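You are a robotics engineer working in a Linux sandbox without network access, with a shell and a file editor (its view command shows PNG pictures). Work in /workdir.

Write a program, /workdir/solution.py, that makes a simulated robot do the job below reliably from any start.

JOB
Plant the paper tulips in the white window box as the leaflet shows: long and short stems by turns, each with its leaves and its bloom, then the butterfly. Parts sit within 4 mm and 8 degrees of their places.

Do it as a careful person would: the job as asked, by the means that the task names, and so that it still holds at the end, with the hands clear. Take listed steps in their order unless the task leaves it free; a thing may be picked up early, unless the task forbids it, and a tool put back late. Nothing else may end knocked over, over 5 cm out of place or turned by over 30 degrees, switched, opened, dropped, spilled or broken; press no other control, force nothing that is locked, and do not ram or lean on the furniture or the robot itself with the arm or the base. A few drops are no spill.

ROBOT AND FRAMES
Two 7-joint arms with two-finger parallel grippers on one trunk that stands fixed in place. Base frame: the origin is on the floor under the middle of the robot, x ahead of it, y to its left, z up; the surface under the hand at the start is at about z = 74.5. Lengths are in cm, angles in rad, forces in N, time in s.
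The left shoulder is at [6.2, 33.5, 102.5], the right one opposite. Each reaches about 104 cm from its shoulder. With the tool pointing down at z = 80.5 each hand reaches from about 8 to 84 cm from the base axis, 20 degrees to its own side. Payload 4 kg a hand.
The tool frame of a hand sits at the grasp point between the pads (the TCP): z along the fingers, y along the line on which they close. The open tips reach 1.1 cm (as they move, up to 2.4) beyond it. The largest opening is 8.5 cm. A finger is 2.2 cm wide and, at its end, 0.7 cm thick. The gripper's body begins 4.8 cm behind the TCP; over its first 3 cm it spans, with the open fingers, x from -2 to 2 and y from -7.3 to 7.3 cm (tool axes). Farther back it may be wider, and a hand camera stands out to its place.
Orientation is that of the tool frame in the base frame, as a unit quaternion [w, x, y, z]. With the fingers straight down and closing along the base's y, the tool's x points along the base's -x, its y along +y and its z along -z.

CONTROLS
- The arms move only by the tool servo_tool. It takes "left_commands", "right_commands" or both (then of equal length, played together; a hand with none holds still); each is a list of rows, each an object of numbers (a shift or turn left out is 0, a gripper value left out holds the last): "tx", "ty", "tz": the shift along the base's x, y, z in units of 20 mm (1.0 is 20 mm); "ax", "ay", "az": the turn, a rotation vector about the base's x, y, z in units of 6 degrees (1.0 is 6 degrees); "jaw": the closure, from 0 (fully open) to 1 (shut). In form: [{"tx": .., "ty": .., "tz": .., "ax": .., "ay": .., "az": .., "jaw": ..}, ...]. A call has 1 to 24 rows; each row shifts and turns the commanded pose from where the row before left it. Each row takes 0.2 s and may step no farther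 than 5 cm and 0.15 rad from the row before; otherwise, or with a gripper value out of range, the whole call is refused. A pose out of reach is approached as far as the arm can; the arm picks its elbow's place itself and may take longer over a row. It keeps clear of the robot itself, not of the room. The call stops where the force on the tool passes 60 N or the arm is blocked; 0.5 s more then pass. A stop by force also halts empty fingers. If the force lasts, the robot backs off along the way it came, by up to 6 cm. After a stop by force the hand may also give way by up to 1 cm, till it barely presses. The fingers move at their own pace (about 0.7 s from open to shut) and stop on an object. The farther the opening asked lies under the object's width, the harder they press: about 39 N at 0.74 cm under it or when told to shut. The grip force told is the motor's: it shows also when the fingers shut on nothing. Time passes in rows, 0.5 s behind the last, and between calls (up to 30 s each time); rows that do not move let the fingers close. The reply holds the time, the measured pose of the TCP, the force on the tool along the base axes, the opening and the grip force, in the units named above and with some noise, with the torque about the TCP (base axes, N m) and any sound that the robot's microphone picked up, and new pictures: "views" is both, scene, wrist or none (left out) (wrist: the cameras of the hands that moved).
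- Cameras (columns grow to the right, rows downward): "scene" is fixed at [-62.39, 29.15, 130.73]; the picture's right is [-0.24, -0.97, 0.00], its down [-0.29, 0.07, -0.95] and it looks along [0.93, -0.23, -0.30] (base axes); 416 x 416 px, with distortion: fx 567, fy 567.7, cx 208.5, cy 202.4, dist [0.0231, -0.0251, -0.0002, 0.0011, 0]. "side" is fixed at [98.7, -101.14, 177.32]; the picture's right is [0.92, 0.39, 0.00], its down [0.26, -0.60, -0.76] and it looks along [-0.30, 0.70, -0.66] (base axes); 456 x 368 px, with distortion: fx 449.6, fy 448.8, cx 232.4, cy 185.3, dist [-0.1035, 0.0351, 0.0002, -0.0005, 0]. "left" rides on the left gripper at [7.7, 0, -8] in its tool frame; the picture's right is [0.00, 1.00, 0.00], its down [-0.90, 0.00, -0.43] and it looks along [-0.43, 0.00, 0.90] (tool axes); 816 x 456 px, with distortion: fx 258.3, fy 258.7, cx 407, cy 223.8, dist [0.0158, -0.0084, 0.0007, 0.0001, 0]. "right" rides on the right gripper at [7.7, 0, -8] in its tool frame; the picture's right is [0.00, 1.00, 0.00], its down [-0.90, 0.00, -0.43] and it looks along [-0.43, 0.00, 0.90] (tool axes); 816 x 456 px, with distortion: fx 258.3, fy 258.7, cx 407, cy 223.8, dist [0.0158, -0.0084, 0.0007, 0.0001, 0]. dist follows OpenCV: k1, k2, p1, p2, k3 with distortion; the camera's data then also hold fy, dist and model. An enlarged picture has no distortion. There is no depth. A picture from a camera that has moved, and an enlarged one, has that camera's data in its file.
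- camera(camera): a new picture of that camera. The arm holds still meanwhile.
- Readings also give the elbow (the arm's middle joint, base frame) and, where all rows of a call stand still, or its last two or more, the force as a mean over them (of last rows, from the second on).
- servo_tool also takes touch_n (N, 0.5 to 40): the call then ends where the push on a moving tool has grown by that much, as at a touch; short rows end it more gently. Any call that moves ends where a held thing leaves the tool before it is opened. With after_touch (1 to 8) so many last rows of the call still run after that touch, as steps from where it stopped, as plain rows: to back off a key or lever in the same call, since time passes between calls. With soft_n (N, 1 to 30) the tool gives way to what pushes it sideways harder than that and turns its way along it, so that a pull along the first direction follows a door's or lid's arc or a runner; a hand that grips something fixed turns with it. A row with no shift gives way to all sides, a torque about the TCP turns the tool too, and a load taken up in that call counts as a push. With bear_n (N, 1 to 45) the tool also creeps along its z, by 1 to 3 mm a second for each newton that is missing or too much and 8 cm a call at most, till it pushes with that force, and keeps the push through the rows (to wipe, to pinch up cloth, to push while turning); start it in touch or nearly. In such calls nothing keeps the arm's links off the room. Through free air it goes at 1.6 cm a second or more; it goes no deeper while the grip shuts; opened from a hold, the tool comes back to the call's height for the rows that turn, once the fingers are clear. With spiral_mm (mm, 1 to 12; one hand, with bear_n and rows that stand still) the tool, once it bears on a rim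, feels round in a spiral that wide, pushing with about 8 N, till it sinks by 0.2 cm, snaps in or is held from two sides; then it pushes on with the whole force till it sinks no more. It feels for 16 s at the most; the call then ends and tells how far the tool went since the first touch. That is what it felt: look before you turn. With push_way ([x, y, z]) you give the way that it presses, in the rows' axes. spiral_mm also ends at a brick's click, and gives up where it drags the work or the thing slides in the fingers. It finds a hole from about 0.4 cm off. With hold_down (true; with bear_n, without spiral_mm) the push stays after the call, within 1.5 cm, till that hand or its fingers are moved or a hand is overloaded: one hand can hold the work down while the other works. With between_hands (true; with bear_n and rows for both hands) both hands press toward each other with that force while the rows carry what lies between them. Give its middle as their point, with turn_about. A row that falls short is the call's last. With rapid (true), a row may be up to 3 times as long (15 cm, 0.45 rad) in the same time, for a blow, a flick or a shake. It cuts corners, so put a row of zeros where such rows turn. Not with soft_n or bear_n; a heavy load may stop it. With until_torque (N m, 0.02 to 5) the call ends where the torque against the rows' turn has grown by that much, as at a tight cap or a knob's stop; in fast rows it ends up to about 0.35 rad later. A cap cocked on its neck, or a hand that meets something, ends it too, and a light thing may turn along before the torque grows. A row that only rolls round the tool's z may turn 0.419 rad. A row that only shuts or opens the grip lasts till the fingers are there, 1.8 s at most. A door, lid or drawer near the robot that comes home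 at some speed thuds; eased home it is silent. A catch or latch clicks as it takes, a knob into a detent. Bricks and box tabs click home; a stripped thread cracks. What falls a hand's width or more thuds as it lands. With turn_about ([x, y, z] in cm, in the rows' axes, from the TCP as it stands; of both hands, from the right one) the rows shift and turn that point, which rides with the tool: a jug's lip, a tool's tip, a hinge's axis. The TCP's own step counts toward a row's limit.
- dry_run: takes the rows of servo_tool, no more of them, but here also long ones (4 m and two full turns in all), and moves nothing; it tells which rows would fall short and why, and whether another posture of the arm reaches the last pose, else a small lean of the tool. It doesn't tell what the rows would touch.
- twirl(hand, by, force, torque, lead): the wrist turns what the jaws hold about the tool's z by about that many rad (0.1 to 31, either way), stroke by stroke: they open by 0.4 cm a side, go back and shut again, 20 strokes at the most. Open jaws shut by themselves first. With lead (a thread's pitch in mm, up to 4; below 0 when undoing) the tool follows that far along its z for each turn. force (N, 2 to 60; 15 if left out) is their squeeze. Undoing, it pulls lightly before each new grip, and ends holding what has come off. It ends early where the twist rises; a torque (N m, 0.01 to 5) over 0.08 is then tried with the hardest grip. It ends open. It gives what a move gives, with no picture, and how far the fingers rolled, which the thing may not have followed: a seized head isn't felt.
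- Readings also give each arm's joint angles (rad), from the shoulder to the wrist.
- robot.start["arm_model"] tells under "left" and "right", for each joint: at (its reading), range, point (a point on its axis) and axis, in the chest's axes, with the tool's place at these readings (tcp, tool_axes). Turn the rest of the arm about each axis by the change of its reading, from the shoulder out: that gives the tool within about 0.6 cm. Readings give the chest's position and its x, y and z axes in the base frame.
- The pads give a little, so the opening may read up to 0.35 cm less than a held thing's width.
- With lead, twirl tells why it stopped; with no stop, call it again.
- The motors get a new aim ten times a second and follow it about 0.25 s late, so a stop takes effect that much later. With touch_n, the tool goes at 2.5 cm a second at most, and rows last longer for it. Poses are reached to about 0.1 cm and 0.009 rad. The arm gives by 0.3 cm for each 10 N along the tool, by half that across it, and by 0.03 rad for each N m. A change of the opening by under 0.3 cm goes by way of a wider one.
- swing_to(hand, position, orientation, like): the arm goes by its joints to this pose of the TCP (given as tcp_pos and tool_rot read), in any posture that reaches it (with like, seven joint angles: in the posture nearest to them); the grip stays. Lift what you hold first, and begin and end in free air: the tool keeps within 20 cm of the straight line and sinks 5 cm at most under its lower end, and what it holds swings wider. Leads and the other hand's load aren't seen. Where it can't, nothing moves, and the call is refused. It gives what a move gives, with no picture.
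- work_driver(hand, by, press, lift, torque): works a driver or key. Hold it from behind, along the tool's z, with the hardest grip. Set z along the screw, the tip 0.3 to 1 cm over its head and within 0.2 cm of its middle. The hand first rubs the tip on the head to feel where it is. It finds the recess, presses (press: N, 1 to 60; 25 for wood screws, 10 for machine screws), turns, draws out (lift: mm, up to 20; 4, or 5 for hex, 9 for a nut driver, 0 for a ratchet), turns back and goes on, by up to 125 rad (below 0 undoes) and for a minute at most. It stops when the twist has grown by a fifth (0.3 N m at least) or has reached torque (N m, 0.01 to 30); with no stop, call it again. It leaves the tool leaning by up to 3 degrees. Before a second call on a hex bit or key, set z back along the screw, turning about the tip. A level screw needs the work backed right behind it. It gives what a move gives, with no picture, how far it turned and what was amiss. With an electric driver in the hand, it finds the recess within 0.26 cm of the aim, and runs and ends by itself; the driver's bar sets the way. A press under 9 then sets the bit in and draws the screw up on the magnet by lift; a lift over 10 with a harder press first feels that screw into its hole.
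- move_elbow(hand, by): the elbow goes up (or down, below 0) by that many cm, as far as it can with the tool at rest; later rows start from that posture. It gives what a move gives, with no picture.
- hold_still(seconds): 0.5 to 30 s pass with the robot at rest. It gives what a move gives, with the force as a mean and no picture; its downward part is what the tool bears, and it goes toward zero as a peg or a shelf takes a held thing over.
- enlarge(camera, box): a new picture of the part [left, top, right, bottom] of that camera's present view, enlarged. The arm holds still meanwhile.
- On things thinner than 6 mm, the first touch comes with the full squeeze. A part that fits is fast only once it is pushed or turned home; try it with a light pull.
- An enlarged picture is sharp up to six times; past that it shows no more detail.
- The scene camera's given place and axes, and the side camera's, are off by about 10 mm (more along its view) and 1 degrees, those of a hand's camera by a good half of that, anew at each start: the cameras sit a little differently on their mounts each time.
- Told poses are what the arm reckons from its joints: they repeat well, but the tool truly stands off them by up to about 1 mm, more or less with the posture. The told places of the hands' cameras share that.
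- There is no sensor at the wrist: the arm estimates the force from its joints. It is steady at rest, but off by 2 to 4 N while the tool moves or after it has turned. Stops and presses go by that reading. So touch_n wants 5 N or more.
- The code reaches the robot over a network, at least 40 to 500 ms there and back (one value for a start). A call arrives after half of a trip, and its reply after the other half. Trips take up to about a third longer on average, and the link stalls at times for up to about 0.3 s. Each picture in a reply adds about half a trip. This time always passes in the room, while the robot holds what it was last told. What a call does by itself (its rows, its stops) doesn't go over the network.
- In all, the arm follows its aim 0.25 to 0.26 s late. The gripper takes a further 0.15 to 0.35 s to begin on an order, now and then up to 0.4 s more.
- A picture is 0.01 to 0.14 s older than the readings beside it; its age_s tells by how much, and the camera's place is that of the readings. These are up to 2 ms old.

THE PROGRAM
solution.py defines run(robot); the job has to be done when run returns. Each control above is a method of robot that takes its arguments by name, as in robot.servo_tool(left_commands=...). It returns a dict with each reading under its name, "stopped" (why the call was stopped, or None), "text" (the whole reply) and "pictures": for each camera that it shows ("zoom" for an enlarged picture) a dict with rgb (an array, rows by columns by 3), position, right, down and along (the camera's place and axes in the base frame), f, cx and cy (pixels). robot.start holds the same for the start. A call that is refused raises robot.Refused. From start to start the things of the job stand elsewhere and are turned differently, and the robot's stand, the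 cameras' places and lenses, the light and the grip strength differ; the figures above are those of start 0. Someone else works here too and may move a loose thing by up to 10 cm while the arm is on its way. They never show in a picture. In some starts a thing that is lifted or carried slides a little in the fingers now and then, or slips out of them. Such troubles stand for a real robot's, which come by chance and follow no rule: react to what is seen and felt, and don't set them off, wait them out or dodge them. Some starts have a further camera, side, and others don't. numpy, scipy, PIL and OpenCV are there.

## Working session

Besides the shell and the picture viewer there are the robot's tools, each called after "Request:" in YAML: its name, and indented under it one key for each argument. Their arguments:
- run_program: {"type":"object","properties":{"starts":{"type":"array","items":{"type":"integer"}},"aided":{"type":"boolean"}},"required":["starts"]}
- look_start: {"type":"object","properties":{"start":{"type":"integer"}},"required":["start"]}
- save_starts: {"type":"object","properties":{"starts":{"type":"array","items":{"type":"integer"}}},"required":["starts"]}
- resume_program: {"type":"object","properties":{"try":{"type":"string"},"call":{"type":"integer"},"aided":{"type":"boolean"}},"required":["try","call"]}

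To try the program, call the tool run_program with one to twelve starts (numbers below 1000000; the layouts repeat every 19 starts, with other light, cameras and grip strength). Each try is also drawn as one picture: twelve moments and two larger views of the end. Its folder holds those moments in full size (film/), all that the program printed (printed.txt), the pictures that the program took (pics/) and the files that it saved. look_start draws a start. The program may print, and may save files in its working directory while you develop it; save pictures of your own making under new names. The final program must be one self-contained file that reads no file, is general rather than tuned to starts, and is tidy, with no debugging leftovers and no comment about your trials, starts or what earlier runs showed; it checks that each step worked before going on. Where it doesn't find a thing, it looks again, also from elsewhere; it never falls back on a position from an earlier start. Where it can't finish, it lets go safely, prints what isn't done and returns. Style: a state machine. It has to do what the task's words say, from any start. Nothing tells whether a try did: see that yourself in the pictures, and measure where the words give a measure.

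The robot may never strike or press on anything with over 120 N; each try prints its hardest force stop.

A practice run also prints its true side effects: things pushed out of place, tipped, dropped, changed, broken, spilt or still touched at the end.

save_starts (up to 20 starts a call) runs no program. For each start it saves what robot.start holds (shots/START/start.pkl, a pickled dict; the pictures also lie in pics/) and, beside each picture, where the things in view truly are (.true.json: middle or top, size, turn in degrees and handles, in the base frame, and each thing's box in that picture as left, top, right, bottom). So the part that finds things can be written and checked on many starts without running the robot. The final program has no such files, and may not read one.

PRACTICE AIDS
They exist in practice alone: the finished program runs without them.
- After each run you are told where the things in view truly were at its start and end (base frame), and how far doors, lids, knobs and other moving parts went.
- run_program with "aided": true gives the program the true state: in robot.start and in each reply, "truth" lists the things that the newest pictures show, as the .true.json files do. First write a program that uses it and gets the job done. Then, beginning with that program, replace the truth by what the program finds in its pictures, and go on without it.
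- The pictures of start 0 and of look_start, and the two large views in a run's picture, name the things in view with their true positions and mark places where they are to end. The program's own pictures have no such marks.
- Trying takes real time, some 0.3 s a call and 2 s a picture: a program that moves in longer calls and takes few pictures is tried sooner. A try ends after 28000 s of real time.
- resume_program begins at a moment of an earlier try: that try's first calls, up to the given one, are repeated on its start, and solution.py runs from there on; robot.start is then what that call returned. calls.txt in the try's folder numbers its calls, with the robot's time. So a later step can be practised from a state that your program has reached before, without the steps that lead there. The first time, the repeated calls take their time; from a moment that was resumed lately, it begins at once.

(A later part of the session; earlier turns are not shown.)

Request:
run_program:
  starts: [0,1,2,3,5,6,7,8,10,13]
  aided: true

```text
start 0: the program ran to its end; ended at 943 s after 457 calls; force stops 0; side effects: none; picture: runs/013_start0/film.png
truly, at the start (base frame, cm): long paper stem middle [42.6, 10.8, 83.4], turned -45.0 degrees; paper leaf pair middle [81.0, -33.6, 78.9], turned -104.0 degrees; red paper tulip middle [67.1, -20.4, 77.9], turned 24.0 degrees; short paper stem middle [35.5, 3.7, 81.9], turned -45.0 degrees; paper leaf pair middle [74.5, -24.9, 78.9], turned 61.0 degrees; yellow paper tulip middle [46.5, -10.5, 77.9], turned -154.0 degrees; long paper stem middle [46.1, 14.3, 83.4], turned -45.0 degrees; paper leaf pair middle [89.6, -28.6, 78.9], turned 47.0 degrees; pink paper tulip middle [69.6, -28.4, 77.9],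 turned -28.0 degrees; short paper stem middle [39.1, 7.2, 81.9], turned -45.0 degrees; paper leaf pair middle [96.7, -11.0, 78.9], turned -75.0 degrees; purple paper tulip middle [50.0, -17.5, 77.9], turned 146.0 degrees; long paper stem middle [49.7, 17.9, 83.4], turned -45.0 degrees; paper leaf pair middle [94.5, -24.5, 78.9], turned 52.0 degrees; orange paper tulip middle [57.1, -18.8, 77.9], turned 157.0 degrees; blue butterfly pick middle [50.4, 24.4, 75.9], turned 130.0 degrees
truly, at the end (base frame, cm): long paper stem middle [64.9, -2.3, 84.4], turned -43.0 degrees; paper leaf pair middle [61.0, 1.6, 83.4], turned -45.0 degrees; red paper tulip middle [57.1, 5.5, 92.9], turned -45.0 degrees; short paper stem middle [68.7, -6.2, 82.9], turned -10.0 degrees; paper leaf pair middle [64.9, -2.3, 83.4], turned 135.0 degrees; yellow paper tulip middle [61.0, 1.5, 89.9], turned -135.0 degrees; long paper stem middle [57.1, 5.5, 84.4], turned -51.0 degrees; paper leaf pair middle [57.1, 5.5, 83.4], turned 135.0 degrees; pink paper tulip middle [64.9, -2.3, 92.9], turned -46.0 degrees; short paper stem middle [61.0, 1.6, 82.9], turned -10.0 degrees; paper leaf pair middle [72.6, -10.0, 83.4], turned -46.0 degrees; purple paper tulip middle [68.7, -6.2, 89.9], turned 135.0 degrees; long paper stem middle [72.6, -10.1, 84.4], turned -41.0 degrees; paper leaf pair middle [68.8, -6.2, 83.4], turned 134.0 degrees; orange paper tulip middle [72.7, -10.1, 92.9], turned 134.0 degrees; blue butterfly pick middle [42.6, 11.6, 81.3], turned 180.0 degrees
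approach: no way to the butterfly
approach: no way to the butterfly
approach: no way to the butterfly
approach: no way to the butterfly
approach: no way to the butterfly
approach: no way to the butterfly
approach: no way to the butterfly
Not done: butterfly at hole 6

start 1: the program ran to its end; ended at 126 s after 43 calls; force stops 0; side effects: none; picture: runs/013_start1/film.png
truly, at the start (base frame, cm): long paper stem middle [46.1, 14.3, 83.4], turned -45.0 degrees; paper leaf pair middle [76.4, -22.6, 78.9], turned 120.0 degrees; red paper tulip middle [64.5, -16.1, 77.9], turned -45.0 degrees; short paper stem middle [39.1, 7.2, 81.9], turned -45.0 degrees; paper leaf pair middle [91.3, -28.8, 78.9], turned 164.0 degrees; yellow paper tulip middle [44.5, 1.6, 77.9], turned 143.0 degrees; long paper stem middle [49.7, 17.9, 83.4], turned -45.0 degrees; paper leaf pair middle [78.3, 1.3, 78.9], turned -131.0 degrees; pink paper tulip middle [61.5, -21.4, 77.9], turned 99.0 degrees; short paper stem middle [42.6, 10.8, 81.9], turned -45.0 degrees; paper leaf pair middle [86.3, -17.5, 78.9], turned 149.0 degrees; purple paper tulip middle [55.0, 0.6, 77.9], turned -87.0 degrees; long paper stem middle [53.2, 21.4, 83.4], turned -45.0 degrees; paper leaf pair middle [99.8, -7.2, 78.9], turned 172.0 degrees; orange paper tulip middle [57.9, -14.2, 77.9], turned 161.0 degrees; blue butterfly pick middle [72.1, 7.2, 75.9], turned -158.0 degrees
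truly, at the end (base frame, cm): long paper stem middle [46.1, 14.3, 83.4], turned -45.0 degrees; paper leaf pair middle [76.4, -22.6, 78.9], turned 120.0 degrees; red paper tulip middle [64.5, -16.1, 77.9], turned -45.0 degrees; short paper stem middle [39.1, 7.2, 81.9], turned -45.0 degrees; paper leaf pair middle [91.3, -28.8, 78.9], turned 164.0 degrees; yellow paper tulip middle [44.5, 1.6, 77.9], turned 143.0 degrees; long paper stem middle [49.7, 17.9, 83.4], turned -45.0 degrees; paper leaf pair middle [83.6, -32.9, 78.9], turned -139.0 degrees; pink paper tulip middle [61.5, -21.4, 77.9], turned 99.0 degrees; short paper stem middle [42.6, 10.8, 81.9], turned -45.0 degrees; paper leaf pair middle [86.3, -17.5, 78.9], turned 149.0 degrees; purple paper tulip middle [55.0, 0.6, 77.9], turned -87.0 degrees; long paper stem middle [53.2, 21.4, 83.4], turned -45.0 degrees; paper leaf pair middle [99.8, -7.2, 78.9], turned 172.0 degrees; orange paper tulip middle [57.9, -14.2, 77.9], turned 161.0 degrees; blue butterfly pick middle [72.1, 7.2, 75.9], turned -158.0 degrees
left arm
take_arm: no way to park the left arm
take_arm: no way to park the left arm
take_arm: no way to park the left arm
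take_arm: no way to park the left arm
take_arm: no way to park the left arm
take_arm: no way to park the left arm
take_arm: no way to park the left arm
take_arm: no way to park the left arm
take_arm: no way to park the left arm
take_arm: no way to park the left arm
take_arm: no way to park the left arm
take_arm: no way to park the left arm
take_arm: no way to park the left arm
take_arm: no way to park the left arm
take_arm: no way to park the left arm
take_arm: no way to park the left arm
take_arm: no way to park the left arm
take_arm: no way to park the left arm
left camera: too few views of the holes
left camera: too few views of the holes
left camera: too few views of the holes
take_arm: no way to park the left arm
left camera: too few views of the holes
left camera: too few views of the holes
left camera: too few views of the holes
take_arm: no way to park the left arm
left camera: too few views of the holes
left camera: too few views of the holes
left camera: too few views of the holes
take_arm: no way to park the left arm
left camera: too few views of the holes
left camera: too few views of the holes
left camera: too few views of the holes
take_arm: no way to park the left arm
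left camera: too few views of the holes
left camera: too few views of the holes
left camera: too few views of the holes
take_arm: no way to park the left arm
left camera: too few views of the holes
left camera: too few views of the holes
left camera: too few views of the holes
take_arm: no way to park the left arm
left camera: too few views of the holes
left camera: too few views of the holes
left camera: too few views of the holes
take_arm: no way to park the left arm
left camera: too few views of the holes
left camera: too few views of the holes
left camera: too few views of the holes
take_arm: no way to park the left arm
left camera: too few views of the holes
left camera: too few views of the holes
left camera: too few views of the holes
take_arm: no way to park the left arm
no way to park the left arm
Not done: long stem at hole 1, long stem at hole 3, long stem at hole 5, short stem at hole 2, short stem at hole 4, leaf pair at hole 1, leaf pair at hole 2, leaf pair at hole 3, leaf pair at hole 4, leaf pair at hole 5, yellow bloom at hole 2, purple bloom at hole 4, red bloom at hole 1, pink bloom at hole 3, orange bloom at hole 5, butterfly at hole 6

start 2: the program ran to its end; ended at 1532 s after 668 calls; force stops 0; side effects: butterfly is still touched; picture: runs/013_start2/film.png
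truly, at the start (base frame, cm): long paper stem middle [42.6, 17.9, 83.4], turned -45.0 degrees; paper leaf pair middle [84.1, -31.7, 78.0], turned -46.0 degrees; red paper tulip middle [58.5, -16.2, 77.9], turned -176.0 degrees; short paper stem middle [35.5, 10.8, 81.9], turned -45.0 degrees; paper leaf pair middle [73.3, -29.7, 78.9], turned 47.0 degrees; yellow paper tulip middle [53.1, 5.0, 77.9], turned -73.0 degrees; long paper stem middle [46.1, 21.4, 83.4], turned -45.0 degrees; paper leaf pair middle [90.7, -22.6, 78.9], turned 69.0 degrees; pink paper tulip middle [67.2, -22.8, 77.9], turned -83.0 degrees; short paper stem middle [39.1, 14.3, 81.9], turned -45.0 degrees; paper leaf pair middle [73.3, -16.3, 78.9], turned 67.0 degrees; purple paper tulip middle [49.3, -4.9, 77.9], turned -68.0 degrees; long paper stem middle [49.7, 24.9, 83.4], turned -45.0 degrees; paper leaf pair middle [91.8, -13.0, 78.9], turned -62.0 degrees; orange paper tulip middle [62.7, -8.3, 77.9], turned 29.0 degrees; blue butterfly pick middle [52.6, 36.5, 75.8], turned -123.0 degrees
truly, at the end (base frame, cm): long paper stem middle [72.6, -3.0, 84.4], turned -45.0 degrees; paper leaf pair middle [72.6, -3.0, 83.4], turned -45.0 degrees; red paper tulip middle [57.1, 12.5, 92.9], turned 135.0 degrees; short paper stem middle [68.7, 0.9, 82.9], turned -116.0 degrees; paper leaf pair middle [68.7, 0.9, 83.4], turned 135.0 degrees; yellow paper tulip middle [60.9, 8.6, 89.9], turned -45.0 degrees; long paper stem middle [64.9, 4.8, 84.4], turned -47.0 degrees; paper leaf pair middle [64.8, 4.7, 83.4], turned 135.0 degrees; pink paper tulip middle [64.8, 4.7, 92.9], turned -136.0 degrees; short paper stem middle [61.0, 8.7, 82.9], turned -7.0 degrees; paper leaf pair middle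 [61.0, 8.7, 83.4], turned 136.0 degrees; purple paper tulip middle [68.7, 0.9, 89.9], turned -45.0 degrees; long paper stem middle [57.1, 12.5, 84.4], turned -47.0 degrees; paper leaf pair middle [57.1, 12.5, 83.4], turned -46.0 degrees; orange paper tulip middle [72.7, -3.0, 92.9], turned -46.0 degrees; blue butterfly pick middle [52.8, 28.0, 87.3], turned -60.0 degrees
the butterfly did not go home
n run
    state = state()
  File "solution.py", line 2099, in g
    try: nx=f(J,*a)
            ~^^^^^^
  File "solution.py", line 1931, in aim
    view = self.see_hold(close=True)
  File "solution.py", line 1887, in see_hold
    arm.play([{"tx": 0.0}])
    ~~~~~~~~^^^^^^^^^^^^^^^
  File "solution.py", line 566, in play
    self.read(self.robot.servo_tool(**{f"{self.side}_commands": rows[first:first + 24]}, **options))
              ~~~~~~~~~~~~~~~~~~~~~^^^^^^^^^^^^^^^^^^^^^^^^^^^^^^^^^^^^^^^^^^^^^^^^^^^^^^^^^^^^^^^^
  File "solution.py", line 2048, in f
    if s.t>LIMIT: raise RuntimeError('dev time limit')
                  ^^^^^^^^^^^^^^^^^^^^^^^^^^^^^^^^^^^^
RuntimeError: dev time limit

start 3: the program ran to its end; ended at 1121 s after 502 calls; force stops 0; side effects: none; picture: runs/013_start3/film.png
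truly, at the start (base frame, cm): long paper stem middle [57.8, 12.5, 83.4], turned -90.0 degrees; paper leaf pair middle [56.7, -41.0, 78.9], turned -178.0 degrees; red paper tulip middle [53.3, -23.1, 77.9], turned -71.0 degrees; short paper stem middle [47.7, 12.5, 81.9], turned -90.0 degrees; paper leaf pair middle [64.8, -35.4, 78.9], turned 101.0 degrees; yellow paper tulip middle [54.6, 3.8, 77.9], turned 155.0 degrees; long paper stem middle [62.7, 12.5, 83.4], turned -90.0 degrees; paper leaf pair middle [42.5, -49.0, 78.9], turned -167.0 degrees; pink paper tulip middle [43.5, -30.1, 77.9], turned -76.0 degrees; short paper stem middle [52.7, 12.5, 81.9], turned -90.0 degrees; paper leaf pair middle [42.9, -17.1, 78.9], turned 20.0 degrees; purple paper tulip middle [52.5, -7.6, 77.9], turned 134.0 degrees; long paper stem middle [67.7, 12.5, 83.4], turned -90.0 degrees; paper leaf pair middle [68.5, -47.2, 78.9], turned -19.0 degrees; orange paper tulip middle [54.9, -14.9, 77.9], turned -166.0 degrees; blue butterfly pick middle [56.4, 16.5, 75.9], turned 94.0 degrees
truly, at the end (base frame, cm): long paper stem middle [64.3, -12.5, 84.4], turned -87.0 degrees; paper leaf pair middle [64.2, -7.0, 83.4], turned 90.0 degrees; red paper tulip middle [64.3, -1.5, 92.9], turned -1.0 degrees; short paper stem middle [64.2, -18.0, 82.9], turned -89.0 degrees; paper leaf pair middle [64.3, -23.5, 83.4], turned 90.0 degrees; yellow paper tulip middle [64.3, -6.9, 89.9], turned 180.0 degrees; long paper stem middle [64.3, -1.5, 84.4], turned -83.0 degrees; paper leaf pair middle [64.2, -1.5, 83.4], turned 88.0 degrees; pink paper tulip middle [64.3, -12.4, 92.9], turned -180.0 degrees; short paper stem middle [64.3, -7.0, 82.9], turned -97.0 degrees; paper leaf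 pair middle [64.3, -12.5, 83.4], turned 87.0 degrees; purple paper tulip middle [64.2, -18.0, 89.9], turned 180.0 degrees; long paper stem middle [64.2, -23.5, 84.4], turned -96.0 degrees; paper leaf pair middle [64.2, -18.0, 83.4], turned -90.0 degrees; orange paper tulip middle [64.2, -23.5, 92.9], turned -90.0 degrees; blue butterfly pick middle [57.9, 13.2, 81.3], turned 165.0 degrees
left camera: too few views of the holes
take_arm: no way to park the left arm
take_arm: no way to park the left arm
take_arm: no way to park the left arm
take_arm: no way to park the left arm
take_arm: no way to park the left arm
take_arm: no way to park the left arm
take_arm: no way to park the left arm
no way to park the left arm
Not done: butterfly at hole 6

start 5: the program ran to its end; ended at 1501 s after 577 calls; force stops 0; side effects: butterfly is still touched; picture: runs/013_start5/film.png
truly, at the start (base frame, cm): long paper stem middle [46.1, 7.2, 83.4], turned -45.0 degrees; paper leaf pair middle [79.3, -37.1, 78.9], turned 128.0 degrees; red paper tulip middle [64.5, -23.2, 77.9], turned -45.0 degrees; short paper stem middle [39.1, 0.2, 81.9], turned -45.0 degrees; paper leaf pair middle [73.0, -34.1, 78.9], turned -42.0 degrees; yellow paper tulip middle [43.1, -6.9, 77.9], turned -82.0 degrees; long paper stem middle [49.7, 10.8, 83.4], turned -45.0 degrees; paper leaf pair middle [90.2, -31.3, 78.9], turned 166.0 degrees; pink paper tulip middle [65.8, -32.7, 77.9], turned 24.0 degrees; short paper stem middle [42.6, 3.7, 81.9], turned -45.0 degrees; paper leaf pair middle [102.5, -19.5, 78.9], turned 82.0 degrees; purple paper tulip middle [57.0, -12.2, 77.9], turned 0.0 degrees; long paper stem middle [53.2, 14.3, 83.4], turned -45.0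 degrees; paper leaf pair middle [70.9, -19.9, 78.9], turned -134.0 degrees; orange paper tulip middle [55.4, -22.3, 77.9], turned 149.0 degrees; blue butterfly pick middle [42.7, 11.1, 75.9], turned -50.0 degrees
truly, at the end (base frame, cm): long paper stem middle [76.2, -13.6, 84.4], turned -54.0 degrees; paper leaf pair middle [64.5, -1.9, 83.4], turned 136.0 degrees; red paper tulip middle [60.7, 1.9, 92.9], turned -45.0 degrees; short paper stem middle [64.5, -1.9, 82.9], turned -90.0 degrees; paper leaf pair middle [60.7, 1.9, 83.4], turned -45.0 degrees; yellow paper tulip middle [64.5, -1.9, 89.9], turned -135.0 degrees; long paper stem middle [60.7, 2.0, 84.4], turned -55.0 degrees; paper leaf pair middle [72.3, -9.8, 83.4], turned 135.0 degrees; pink paper tulip middle [68.4, -5.8, 92.9], turned -45.0 degrees; short paper stem middle [72.3, -9.7, 82.9], turned -124.0 degrees; paper leaf pair middle [76.2, -13.6, 83.4], turned 137.0 degrees; purple paper tulip middle [72.3, -9.7, 89.9], turned -45.0 degrees; long paper stem middle [68.4, -5.8, 84.4], turned -56.0 degrees; paper leaf pair middle [68.5, -5.8, 83.4], turned -42.0 degrees; orange paper tulip middle [76.2, -13.6, 92.9], turned 45.0 degrees; blue butterfly pick middle [56.3, 18.0, 87.2], turned -90.0 degrees
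the butterfly did not go home
f.see_hold(close=True)
  File "solution.py", line 1892, in see_hold
    view = arm.photograph([*part.points, *self.points_to_aim_by()]) if enlarged else look(arm, self.scene, part)
           ~~~~~~~~~~~~~~^^^^^^^^^^^^^^^^^^^^^^^^^^^^^^^^^^^^^^^^^^
  File "solution.py", line 2075, in photo
    v=_photo(self,points);v.n=RB.n
  File "solution.py", line 731, in photograph
    return View(self.robot.enlarge(camera=self.side, box=box)["pictures"]["zoom"], self)
                ~~~~~~~~~~~~~~~~~~^^^^^^^^^^^^^^^^^^^^^^^^^^^
  File "solution.py", line 2048, in f
    if s.t>LIMIT: raise RuntimeError('dev time limit')
                  ^^^^^^^^^^^^^^^^^^^^^^^^^^^^^^^^^^^^
RuntimeError: dev time limit

start 6: the program ran to its end; ended at 1090 s after 589 calls; force stops 0; side effects: none; picture: runs/013_start6/film.png
truly, at the start (base frame, cm): long paper stem middle [46.1, 7.2, 83.4], turned -45.0 degrees; paper leaf pair middle [73.4, -41.0, 78.9], turned 55.0 degrees; red paper tulip middle [68.0, -23.5, 77.9], turned -87.0 degrees; short paper stem middle [39.1, 0.2, 81.9], turned -45.0 degrees; paper leaf pair middle [88.1, -37.9, 78.9], turned 26.0 degrees; yellow paper tulip middle [46.5, -8.1, 77.9], turned 110.0 degrees; long paper stem middle [49.7, 10.8, 83.4], turned -45.0 degrees; paper leaf pair middle [75.4, -28.9, 78.9], turned 164.0 degrees; pink paper tulip middle [70.0, -33.7, 77.9], turned -63.0 degrees; short paper stem middle [42.6, 3.7, 81.9], turned -45.0 degrees; paper leaf pair middle [82.6, -47.4, 78.0], turned -38.0 degrees; purple paper tulip middle [56.0, -6.9, 77.9], turned -27.0 degrees; long paper stem middle [53.2, 14.3, 83.4], turned -45.0 degrees; paper leaf pair middle [63.5, -14.4, 78.9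], turned 21.0 degrees; orange paper tulip middle [56.5, -23.3, 77.9], turned 156.0 degrees; blue butterfly pick middle [42.9, 11.6, 75.9], turned 125.0 degrees
truly, at the end (base frame, cm): long paper stem middle [60.6, 1.9, 84.4], turned -48.0 degrees; paper leaf pair middle [68.4, -5.8, 83.4], turned 135.0 degrees; red paper tulip middle [60.7, 1.9, 92.9], turned -45.0 degrees; short paper stem middle [64.5, -2.0, 82.9], turned -79.0 degrees; paper leaf pair middle [76.2, -13.5, 83.4], turned 135.0 degrees; yellow paper tulip middle [64.5, -2.0, 89.9], turned 135.0 degrees; long paper stem middle [76.2, -13.3, 84.4], turned -34.0 degrees; paper leaf pair middle [72.3, -9.7, 83.4], turned 135.0 degrees; pink paper tulip middle [68.4, -5.8, 92.9], turned -45.0 degrees; short paper stem middle [72.3, -9.8, 82.9], turned -109.0 degrees; paper leaf pair middle [60.6, 2.0, 83.4], turned -45.0 degrees; purple paper tulip middle [72.3, -9.7, 89.9], turned -45.0 degrees; long paper stem middle [68.4, -5.8, 84.4], turned -43.0 degrees; paper leaf pair middle [64.5, -1.9, 83.4], turned -45.0 degrees; orange paper tulip middle [76.2, -13.0, 92.9], turned 136.0 degrees; blue butterfly pick middle [39.5, -0.3, 81.3], turned 30.0 degrees
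survey: too few views of the holes
approach: no way to the butterfly
approach: no way to the butterfly
approach: no way to the butterfly
approach: no way to the butterfly
approach: no way to the butterfly
approach: no way to the butterfly
approach: no way to the butterfly
approach: no way to the butterfly
no way to park the right arm
Not done: orange bloom at hole 5, butterfly at hole 6

start 7: the program ran to its end; ended at 1518 s after 677 calls; force stops 0; side effects: butterfly is still touched; picture: runs/013_start7/film.png
truly, at the start (base frame, cm): long paper stem middle [49.7, -3.4, 83.4], turned -45.0 degrees; paper leaf pair middle [81.4, -54.8, 78.9], turned 153.0 degrees; red paper tulip middle [60.2, -35.5, 77.9], turned -38.0 degrees; short paper stem middle [42.6, -10.4, 81.9], turned -45.0 degrees; paper leaf pair middle [89.0, -46.7, 78.9], turned 31.0 degrees; yellow paper tulip middle [49.3, -13.5, 77.9], turned -131.0 degrees; long paper stem middle [53.2, 0.2, 83.4], turned -45.0 degrees; paper leaf pair middle [76.0, -47.2, 78.9], turned 25.0 degrees; pink paper tulip middle [76.7, -33.5, 77.9], turned -51.0 degrees; short paper stem middle [46.1, -6.9, 81.9], turned -45.0 degrees; paper leaf pair middle [102.0, -27.2, 78.9], turned -130.0 degrees; purple paper tulip middle [58.2, -17.3, 77.9], turned 151.0 degrees; long paper stem middle [56.7, 3.7, 83.4], turned -45.0 degrees; paper leaf pair middle [105.9, -36.1, 78.9], turned -60.0 degrees; orange paper tulip middle [63.1, -28.8, 77.9], turned -45.0 degrees; blue butterfly pick middle [49.1, 7.1, 75.5], turned -69.0 degrees
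truly, at the end (base frame, cm): long paper stem middle [64.2, -8.7, 84.4], turned -44.0 degrees; paper leaf pair middle [68.1, -12.5, 83.4], turned 136.0 degrees; red paper tulip middle [64.1, -8.7, 92.9], turned -135.0 degrees; short paper stem middle [68.0, -12.5, 82.9], turned -76.0 degrees; paper leaf pair middle [82.3, -35.1, 76.6], turned 155.0 degrees; yellow paper tulip middle [68.0, -12.5, 89.9], turned -45.0 degrees; long paper stem middle [72.0, -16.4, 84.4], turned -43.0 degrees; paper leaf pair middle [64.2, -8.7, 83.4], turned 134.0 degrees; pink paper tulip middle [72.0, -16.5, 92.9], turned 135.0 degrees; short paper stem middle [75.8, -20.3, 82.9], turned -99.0 degrees; paper leaf pair middle [72.0, -16.4, 83.4], turned -45.0 degrees; purple paper tulip middle [75.7, -20.3, 89.9], turned 135.0 degrees; long paper stem middle [79.7, -24.2, 84.4], turned -52.0 degrees; paper leaf pair middle [75.8, -20.3, 83.4], turned -45.0 degrees; orange paper tulip middle [79.7, -24.3, 92.9], turned -135.0 degrees; blue butterfly pick middle [60.0, 7.0, 87.2], turned -75.0 degrees
bring: stopped on the way (stopped in row 15 (right hand): the held thing left the tool; the commanded pose is now the measured one)
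choose: no way to fetch a leaf pair
the butterfly did not go home
n run
    state = state()
  File "solution.py", line 2099, in g
    try: nx=f(J,*a)
            ~^^^^^^
  File "solution.py", line 1931, in aim
    view = self.see_hold(close=True)
  File "solution.py", line 1887, in see_hold
    arm.play([{"tx": 0.0}])
    ~~~~~~~~^^^^^^^^^^^^^^^
  File "solution.py", line 566, in play
    self.read(self.robot.servo_tool(**{f"{self.side}_commands": rows[first:first + 24]}, **options))
              ~~~~~~~~~~~~~~~~~~~~~^^^^^^^^^^^^^^^^^^^^^^^^^^^^^^^^^^^^^^^^^^^^^^^^^^^^^^^^^^^^^^^^
  File "solution.py", line 2048, in f
    if s.t>LIMIT: raise RuntimeError('dev time limit')
                  ^^^^^^^^^^^^^^^^^^^^^^^^^^^^^^^^^^^^
RuntimeError: dev time limit

start 8: the program ran to its end; ended at 1404 s after 606 calls; force stops 0; side effects: butterfly is still touched; picture: runs/013_start8/film.png
truly, at the start (base frame, cm): long paper stem middle [46.1, -6.9, 83.4], turned -45.0 degrees; paper leaf pair middle [73.3, -49.1, 78.9], turned 68.0 degrees; red paper tulip middle [66.8, -36.2, 77.9], turned -168.0 degrees; short paper stem middle [39.1, -14.0, 81.9], turned -45.0 degrees; paper leaf pair middle [82.1, -24.1, 78.9], turned -137.0 degrees; yellow paper tulip middle [42.6, -19.4, 77.9], turned 161.0 degrees; long paper stem middle [49.7, -3.4, 83.4], turned -45.0 degrees; paper leaf pair middle [93.4, -46.0, 78.9], turned -26.0 degrees; pink paper tulip middle [72.5, -39.9, 77.9], turned 48.0 degrees; short paper stem middle [42.6, -10.4, 81.9], turned -45.0 degrees; paper leaf pair middle [86.3, -64.5, 74.5], turned 138.0 degrees; purple paper tulip middle [52.7, -32.4, 77.9], turned -46.0 degrees; long paper stem middle [53.2, 0.2, 83.4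], turned -45.0 degrees; paper leaf pair middle [104.2, -32.5, 78.9], turned -91.0 degrees; orange paper tulip middle [62.2, -28.6, 77.9], turned 3.0 degrees; blue butterfly pick middle [47.5, -28.6, 75.7], turned 144.0 degrees
truly, at the end (base frame, cm): long paper stem middle [60.6, -12.2, 84.4], turned -42.0 degrees; paper leaf pair middle [60.7, -12.2, 83.4], turned 135.0 degrees; red paper tulip middle [60.6, -12.3, 92.9], turned 135.0 degrees; short paper stem middle [64.5, -16.1, 82.9], turned -66.0 degrees; paper leaf pair middle [72.3, -24.0, 83.4], turned -46.0 degrees; yellow paper tulip middle [64.5, -16.1, 89.9], turned -45.0 degrees; long paper stem middle [68.4, -20.0, 84.4], turned -34.0 degrees; paper leaf pair middle [68.4, -20.1, 83.4], turned -43.0 degrees; pink paper tulip middle [68.3, -20.1, 92.9], turned -46.0 degrees; short paper stem middle [72.3, -23.9, 82.9], turned -78.0 degrees; paper leaf pair middle [92.1, -68.7, 74.2], turned -36.0 degrees; purple paper tulip middle [72.3, -24.0, 89.9], turned -135.0 degrees; long paper stem middle [76.2, -27.8, 84.4], turned -54.0 degrees; paper leaf pair middle [64.5, -16.1, 83.4], turned -45.0 degrees; orange paper tulip middle [76.2, -27.8, 92.9], turned -45.0 degrees; blue butterfly pick middle [13.2, -4.8, 14.2], turned -9.0 degrees
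grasp: the fingers did not close on the leaf pair
grasp: the fingers did not close on the leaf pair
grasp: the fingers did not close on the leaf pair
grasp: the fingers did not close on the leaf pair
grasp: the fingers did not close on the leaf pair
grasp: the leaf pair did not come up freely
grasp: the fingers did not close on the leaf pair
grasp: the fingers did not close on the leaf pair
grasp: the fingers did not close on the leaf pair
the pink bloom did not go home
the butterfly did not go home
aim: the butterfly has slipped out
choose: no way to fetch a butterfly
Not done: leaf pair at hole 5, butterfly at hole 6

start 10: the program ran to its end; ended at 1505 s after 708 calls; force stops 0; side effects: none; picture: runs/013_start10/film.png
truly, at the start (base frame, cm): long paper stem middle [37.7, 12.5, 83.4], turned -90.0 degrees; paper leaf pair middle [41.6, -56.6, 74.5], turned -87.0 degrees; red paper tulip middle [36.0, -25.5, 77.9], turned -66.0 degrees; short paper stem middle [27.7, 12.5, 81.9], turned -90.0 degrees; paper leaf pair middle [31.9, -39.5, 78.9], turned 93.0 degrees; yellow paper tulip middle [36.1, 1.2, 77.9], turned 153.0 degrees; long paper stem middle [42.7, 12.5, 83.4], turned -90.0 degrees; paper leaf pair middle [23.1, -19.8, 78.9], turned -14.0 degrees; pink paper tulip middle [26.4, -33.1, 77.9], turned 133.0 degrees; short paper stem middle [32.7, 12.5, 81.9], turned -90.0 degrees; paper leaf pair middle [26.6, -46.8, 78.9], turned 127.0 degrees; purple paper tulip middle [35.8, -6.3, 77.9], turned 130.0 degrees; long paper stem middle [47.8, 12.5, 83.4], turned -90.0 degrees; paper leaf pair middle [57.5, -41.3, 78.9], turned 150.0 degrees; orange paper tulip middle [35.9, -14.0, 77.9], turned -18.0 degrees; blue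 butterfly pick middle [40.9, 5.5, 75.9], turned -87.0 degrees
truly, at the end (base frame, cm): long paper stem middle [44.2, -23.5, 84.4], turned -93.0 degrees; paper leaf pair middle [41.6, -56.6, 74.5], turned -87.0 degrees; red paper tulip middle [44.3, -1.5, 92.9], turned -91.0 degrees; short paper stem middle [44.2, -18.0, 82.9], turned -79.0 degrees; paper leaf pair middle [44.3, -1.5, 83.4], turned -76.0 degrees; yellow paper tulip middle [35.3, 1.2, 77.9], turned 163.0 degrees; long paper stem middle [44.2, -12.5, 84.4], turned -100.0 degrees; paper leaf pair middle [35.1, -35.3, 78.9], turned -96.0 degrees; pink paper tulip middle [44.2, -12.5, 92.9], turned 90.0 degrees; short paper stem middle [44.3, -7.0, 82.9], turned -98.0 degrees; paper leaf pair middle [44.3, -6.9, 83.4], turned 87.0 degrees; purple paper tulip middle [44.2, -18.0, 89.9], turned 90.0 degrees; long paper stem middle [44.3, -1.5, 84.4], turned -99.0 degrees; paper leaf pair middle [44.3, -12.5, 83.4], turned 91.0 degrees; orange paper tulip middle [44.2, -23.6, 92.9], turned -90.0 degrees; blue butterfly pick middle [44.1, -28.7, 82.3], turned -165.0 degrees
the leaf pair did not go home
the leaf pair did not go home
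the leaf pair did not go home
^^^^^^^^^^^^^^^^^^^^^^^^^^^^^^^
  File "solution.py", line 713, in try_way
    self.glide([goal], opening=opening)
    ~~~~~~~~~~^^^^^^^^^^^^^^^^^^^^^^^^^
  File "solution.py", line 587, in glide
    return self.play(rows[:-1], **options)
           ~~~~~~~~~^^^^^^^^^^^^^^^^^^^^^^
  File "solution.py", line 566, in play
    self.read(self.robot.servo_tool(**{f"{self.side}_commands": rows[first:first + 24]}, **options))
              ~~~~~~~~~~~~~~~~~~~~~^^^^^^^^^^^^^^^^^^^^^^^^^^^^^^^^^^^^^^^^^^^^^^^^^^^^^^^^^^^^^^^^
  File "solution.py", line 2048, in f
    if s.t>LIMIT: raise RuntimeError('dev time limit')
                  ^^^^^^^^^^^^^^^^^^^^^^^^^^^^^^^^^^^^
RuntimeError: dev time limit

start 13: the program ran to its end; ended at 1500 s after 585 calls; force stops 0; side effects: none; picture: runs/013_start13/film.png
truly, at the start (base frame, cm): long paper stem middle [46.1, 0.2, 83.4], turned -45.0 degrees; paper leaf pair middle [79.8, -50.6, 78.9], turned 48.0 degrees; red paper tulip middle [64.9, -22.1, 77.9], turned 97.0 degrees; short paper stem middle [39.1, -6.9, 81.9], turned -45.0 degrees; paper leaf pair middle [91.9, -51.6, 74.5], turned -44.0 degrees; yellow paper tulip middle [48.4, -19.9, 77.9], turned -38.0 degrees; long paper stem middle [49.6, 4.1, 83.4], turned -44.0 degrees; paper leaf pair middle [90.6, -40.4, 78.9], turned -143.0 degrees; pink paper tulip middle [71.3, -37.2, 77.9], turned -8.0 degrees; short paper stem middle [42.6, -3.4, 81.9], turned -45.0 degrees; paper leaf pair middle [75.1, -9.2, 78.9], turned -139.0 degrees; purple paper tulip middle [58.3, -16.4, 77.9], turned -90.0 degrees; long paper stem middle [53.3, 7.6, 83.4], turned -46.0 degrees; paper leaf pair middle [103.4, -24.2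, 78.9], turned 29.0 degrees; orange paper tulip middle [59.6, -25.3, 77.9], turned -45.0 degrees; blue butterfly pick middle [51.2, 5.6, 78.1], turned -149.0 degrees
truly, at the end (base frame, cm): long paper stem middle [60.6, -5.1, 84.4], turned -40.0 degrees; paper leaf pair middle [64.5, -9.0, 83.4], turned 135.0 degrees; red paper tulip middle [64.9, -22.1, 77.9], turned 97.0 degrees; short paper stem middle [64.5, -9.0, 82.9], turned -92.0 degrees; paper leaf pair middle [91.9, -51.6, 74.5], turned -44.0 degrees; yellow paper tulip middle [48.4, -19.9, 77.9], turned -38.0 degrees; long paper stem middle [76.1, -20.7, 84.4], turned -43.0 degrees; paper leaf pair middle [60.6, -5.0, 83.4], turned -45.0 degrees; pink paper tulip middle [71.3, -37.2, 77.9], turned -8.0 degrees; short paper stem middle [72.3, -16.8, 82.9], turned -85.0 degrees; paper leaf pair middle [75.7, -8.9, 78.9], turned -140.0 degrees; purple paper tulip middle [58.3, -16.4, 77.9], turned -90.0 degrees; long paper stem middle [68.4, -12.9, 84.4], turned -53.0 degrees; paper leaf pair middle [103.4, -24.2, 78.9], turned 29.0 degrees; orange paper tulip middle [59.6, -25.3, 77.9], turned -45.0 degrees; blue butterfly pick middle [51.2, 5.6, 78.1], turned -149.0 degrees
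  ~^^^^^^
  File "solution.py", line 1867, in grasp
    if not arm.glide([tool], pace=0.5, touch_n=10):
           ~~~~~~~~~^^^^^^^^^^^^^^^^^^^^^^^^^^^^^^
  File "solution.py", line 587, in glide
    return self.play(rows[:-1], **options)
           ~~~~~~~~~^^^^^^^^^^^^^^^^^^^^^^
  File "solution.py", line 566, in play
    self.read(self.robot.servo_tool(**{f"{self.side}_commands": rows[first:first + 24]}, **options))
              ~~~~~~~~~~~~~~~~~~~~~^^^^^^^^^^^^^^^^^^^^^^^^^^^^^^^^^^^^^^^^^^^^^^^^^^^^^^^^^^^^^^^^
  File "solution.py", line 2048, in f
    if s.t>LIMIT: raise RuntimeError('dev time limit')
                  ^^^^^^^^^^^^^^^^^^^^^^^^^^^^^^^^^^^^
RuntimeError: dev time limit
```

```bash
cd /workdir; for s in 0 5; do echo "== $s"; awk '/choose butterfly/{f=1} f' runs/013_start$s/log.txt | grep -v noway | grep -E "choose|bring|SETBACK|insert|release|stop" | head -17 | cut -c1-150; done; grep -h "butterfly" runs/013_start{2,3,6,7,8,10}/log.txt | grep choose | grep cost | awk '!s[$5$6$7$8$9]++' | head -16 | cut -c1-120
```

```text
== 0
406 772s choose butterfly [-18.1   9.7   0.5] cost 18.1 right w 0.8 tilt 31 az 85 cpu 29
414 826s bring aim stage [ 37.9 -18.3   1.3] up 0.10 tilt 30 az 123 
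421 836s release 1 [] err [ 0.08  0.02 -0.04] tilt 84.0/85 yaw -11/169.0 
424 836s choose -> inspect [('butterfly', array([ 34. , -12.5,   0.6]))] 
431 850s choose butterfly [ 34.  -12.5   0.7] cost 7.6 right w 0.8 tilt 13 az -61 cpu 30
440 902s bring aim stage [-14.   -6.5   0. ] up 1.00 tilt 70 az 134 
   stop 452 the force on the tool changed by as much [42.6   8.74 81.22] [ 0.  -0.8 -0.7]
447 913s insert release left [0.01 0.04 0.03] f [ 0.  -0.8 -0.7] 
452 918s release 1 [] err [-0.01 -0.01  0.04] tilt 3.9/3 yaw -0/180.0 
455 918s choose butterfly [-14.6  -6.    7. ] cost 0.8 right w 0.8 tilt 53 az -2 
455 924s approach SETBACK no way to the butterfly
456 924s choose butterfly [-14.6  -6.    7. ] cost 0.8 right w 0.8 tilt 53 az -2 
456 924s approach SETBACK no way to the butterfly
456 924s choose butterfly [-14.6  -6.    7. ] cost 0.8 right w 0.8 tilt 53 az -2 
456 924s approach SETBACK no way to the butterfly
456 924s choose butterfly [-14.6  -6.    7. ] cost 0.8 right w 0.8 tilt 53 az -2 
456 924s approach SETBACK no way to the butterfly
== 5
386 889s choose butterfly [-19.3  -7.3   0.8] cost 7.5 right w 0.8 tilt 34 az 83 cpu 29
394 939s bring aim stage [-14.  -16.5   0. ] up 1.00 tilt 49 az -15 
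   stop 405 the force on the tool changed by as much [38.2   1.7  82.14] [ 0.4 -0.6  0.8]
397 956s insert release left [ 0.07 -0.06 -0.19] f [ 0.4 -0.6  0.8] 
405 961s release 1 [] err [-0.03  0.06 -0.05] tilt 7.8/8 yaw -148/31.0 
408 961s choose butterfly [-12.9 -16.8   6.8] cost 0.8 right w 0.8 tilt 77 az 167 
417 1020s bring aim stage [-14.    8.5   0. ] up 1.00 tilt 69 az 44 cpu 41
   stop 425 the force on the tool changed by as much [55.58 17.93 81.34] [ 0.1 -1.2  0.1]
421 1032s insert release left [ 0.04 -0.06  0.07] f [ 0.1 -1.2  0.1] 
425 1037s release 0 [] err [-0.4   0.06 -0.  ] tilt 7.7/3 yaw 90/-90.0 
428 1037s choose -> inspect [('butterfly', array([-14.8,   7.7,   7. ]))] 
435 1051s choose butterfly [-14.4   8.    7. ] cost 0.8 right w 0.8 tilt 72 az 44 
444 1104s bring aim stage [-14.    8.5   0. ] up 1.00 tilt 70 az 44 cpu 26
   stop 452 the force on the tool changed by as much [55.39 17.89 81.38] [-0.2  0.   0.1]
448 1116s insert release left [-0.06  0.01  0.04] f [-0.2  0.   0.1] 
452 1121s release 0 [] err [-0.63 -0.05 -0.05] tilt 8.0/0 yaw 90/-91.0 
455 1121s choose -> inspect [('butterfly', array([-14.8,   7.6,   6.9]))] 
434 874s choose butterfly [-21.1  13.6   0.6] cost 13.0 left w 0.8 tilt 16 az -1 cpu 31
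460 977s choose butterfly [-21.2  13.6   0.5] cost 10.0 left w 0.8 tilt 16 az -4 cpu 28
489 1065s choose butterfly [-13.7 -17.    6.9] cost 0.6 right w 0.8 tilt 51 az 164 
557 1198s choose butterfly [-13.2 -16.8   7. ] cost 0.6 right w 0.8 tilt 74 az 148 
588 1294s choose butterfly [-14.1   8.1   7. ] cost 0.7 right w 0.8 tilt 70 az 75 
619 1376s choose butterfly [-14.2   8.    7. ] cost 0.9 right w 0.8 tilt 72 az 75 
656 1468s choose butterfly [-13.7  -6.9   7. ] cost 0.6 right w 0.8 tilt 71 az 119 
436 904s choose butterfly [-18.1  -6.8   0.7] cost 14.4 left w 0.8 tilt 20 az -41 cpu 30
469 1027s choose butterfly [-18.1  -6.8   0.7] cost 11.4 left w 0.8 tilt 20 az -41 cpu 31
502 1120s choose butterfly [-14.4  -6.4   6.9] cost 0.7 right w 0.8 tilt 49 az 58 
568 1023s choose butterfly [-19.3  -4.7   0.7] cost 7.8 right w 0.8 tilt 13 az -96 cpu 37
589 1090s choose butterfly [-13.5 -16.7   7. ] cost 0.8 right w 0.8 tilt 71 az 165 
446 841s choose butterfly [-22.3  -0.5   0.4] cost 8.1 right w 0.8 tilt 37 az 68 cpu 32
473 911s choose butterfly [-12.8 -16.9   6.9] cost 0.8 right w 0.8 tilt 78 az 149 
512 1011s choose butterfly [-14.2   8.2   7. ] cost 0.7 right w 0.8 tilt 69 az 44 
575 1194s choose butterfly [-14.3   8.1   7. ] cost 0.6 right w 0.8 tilt 70 az 45 
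```

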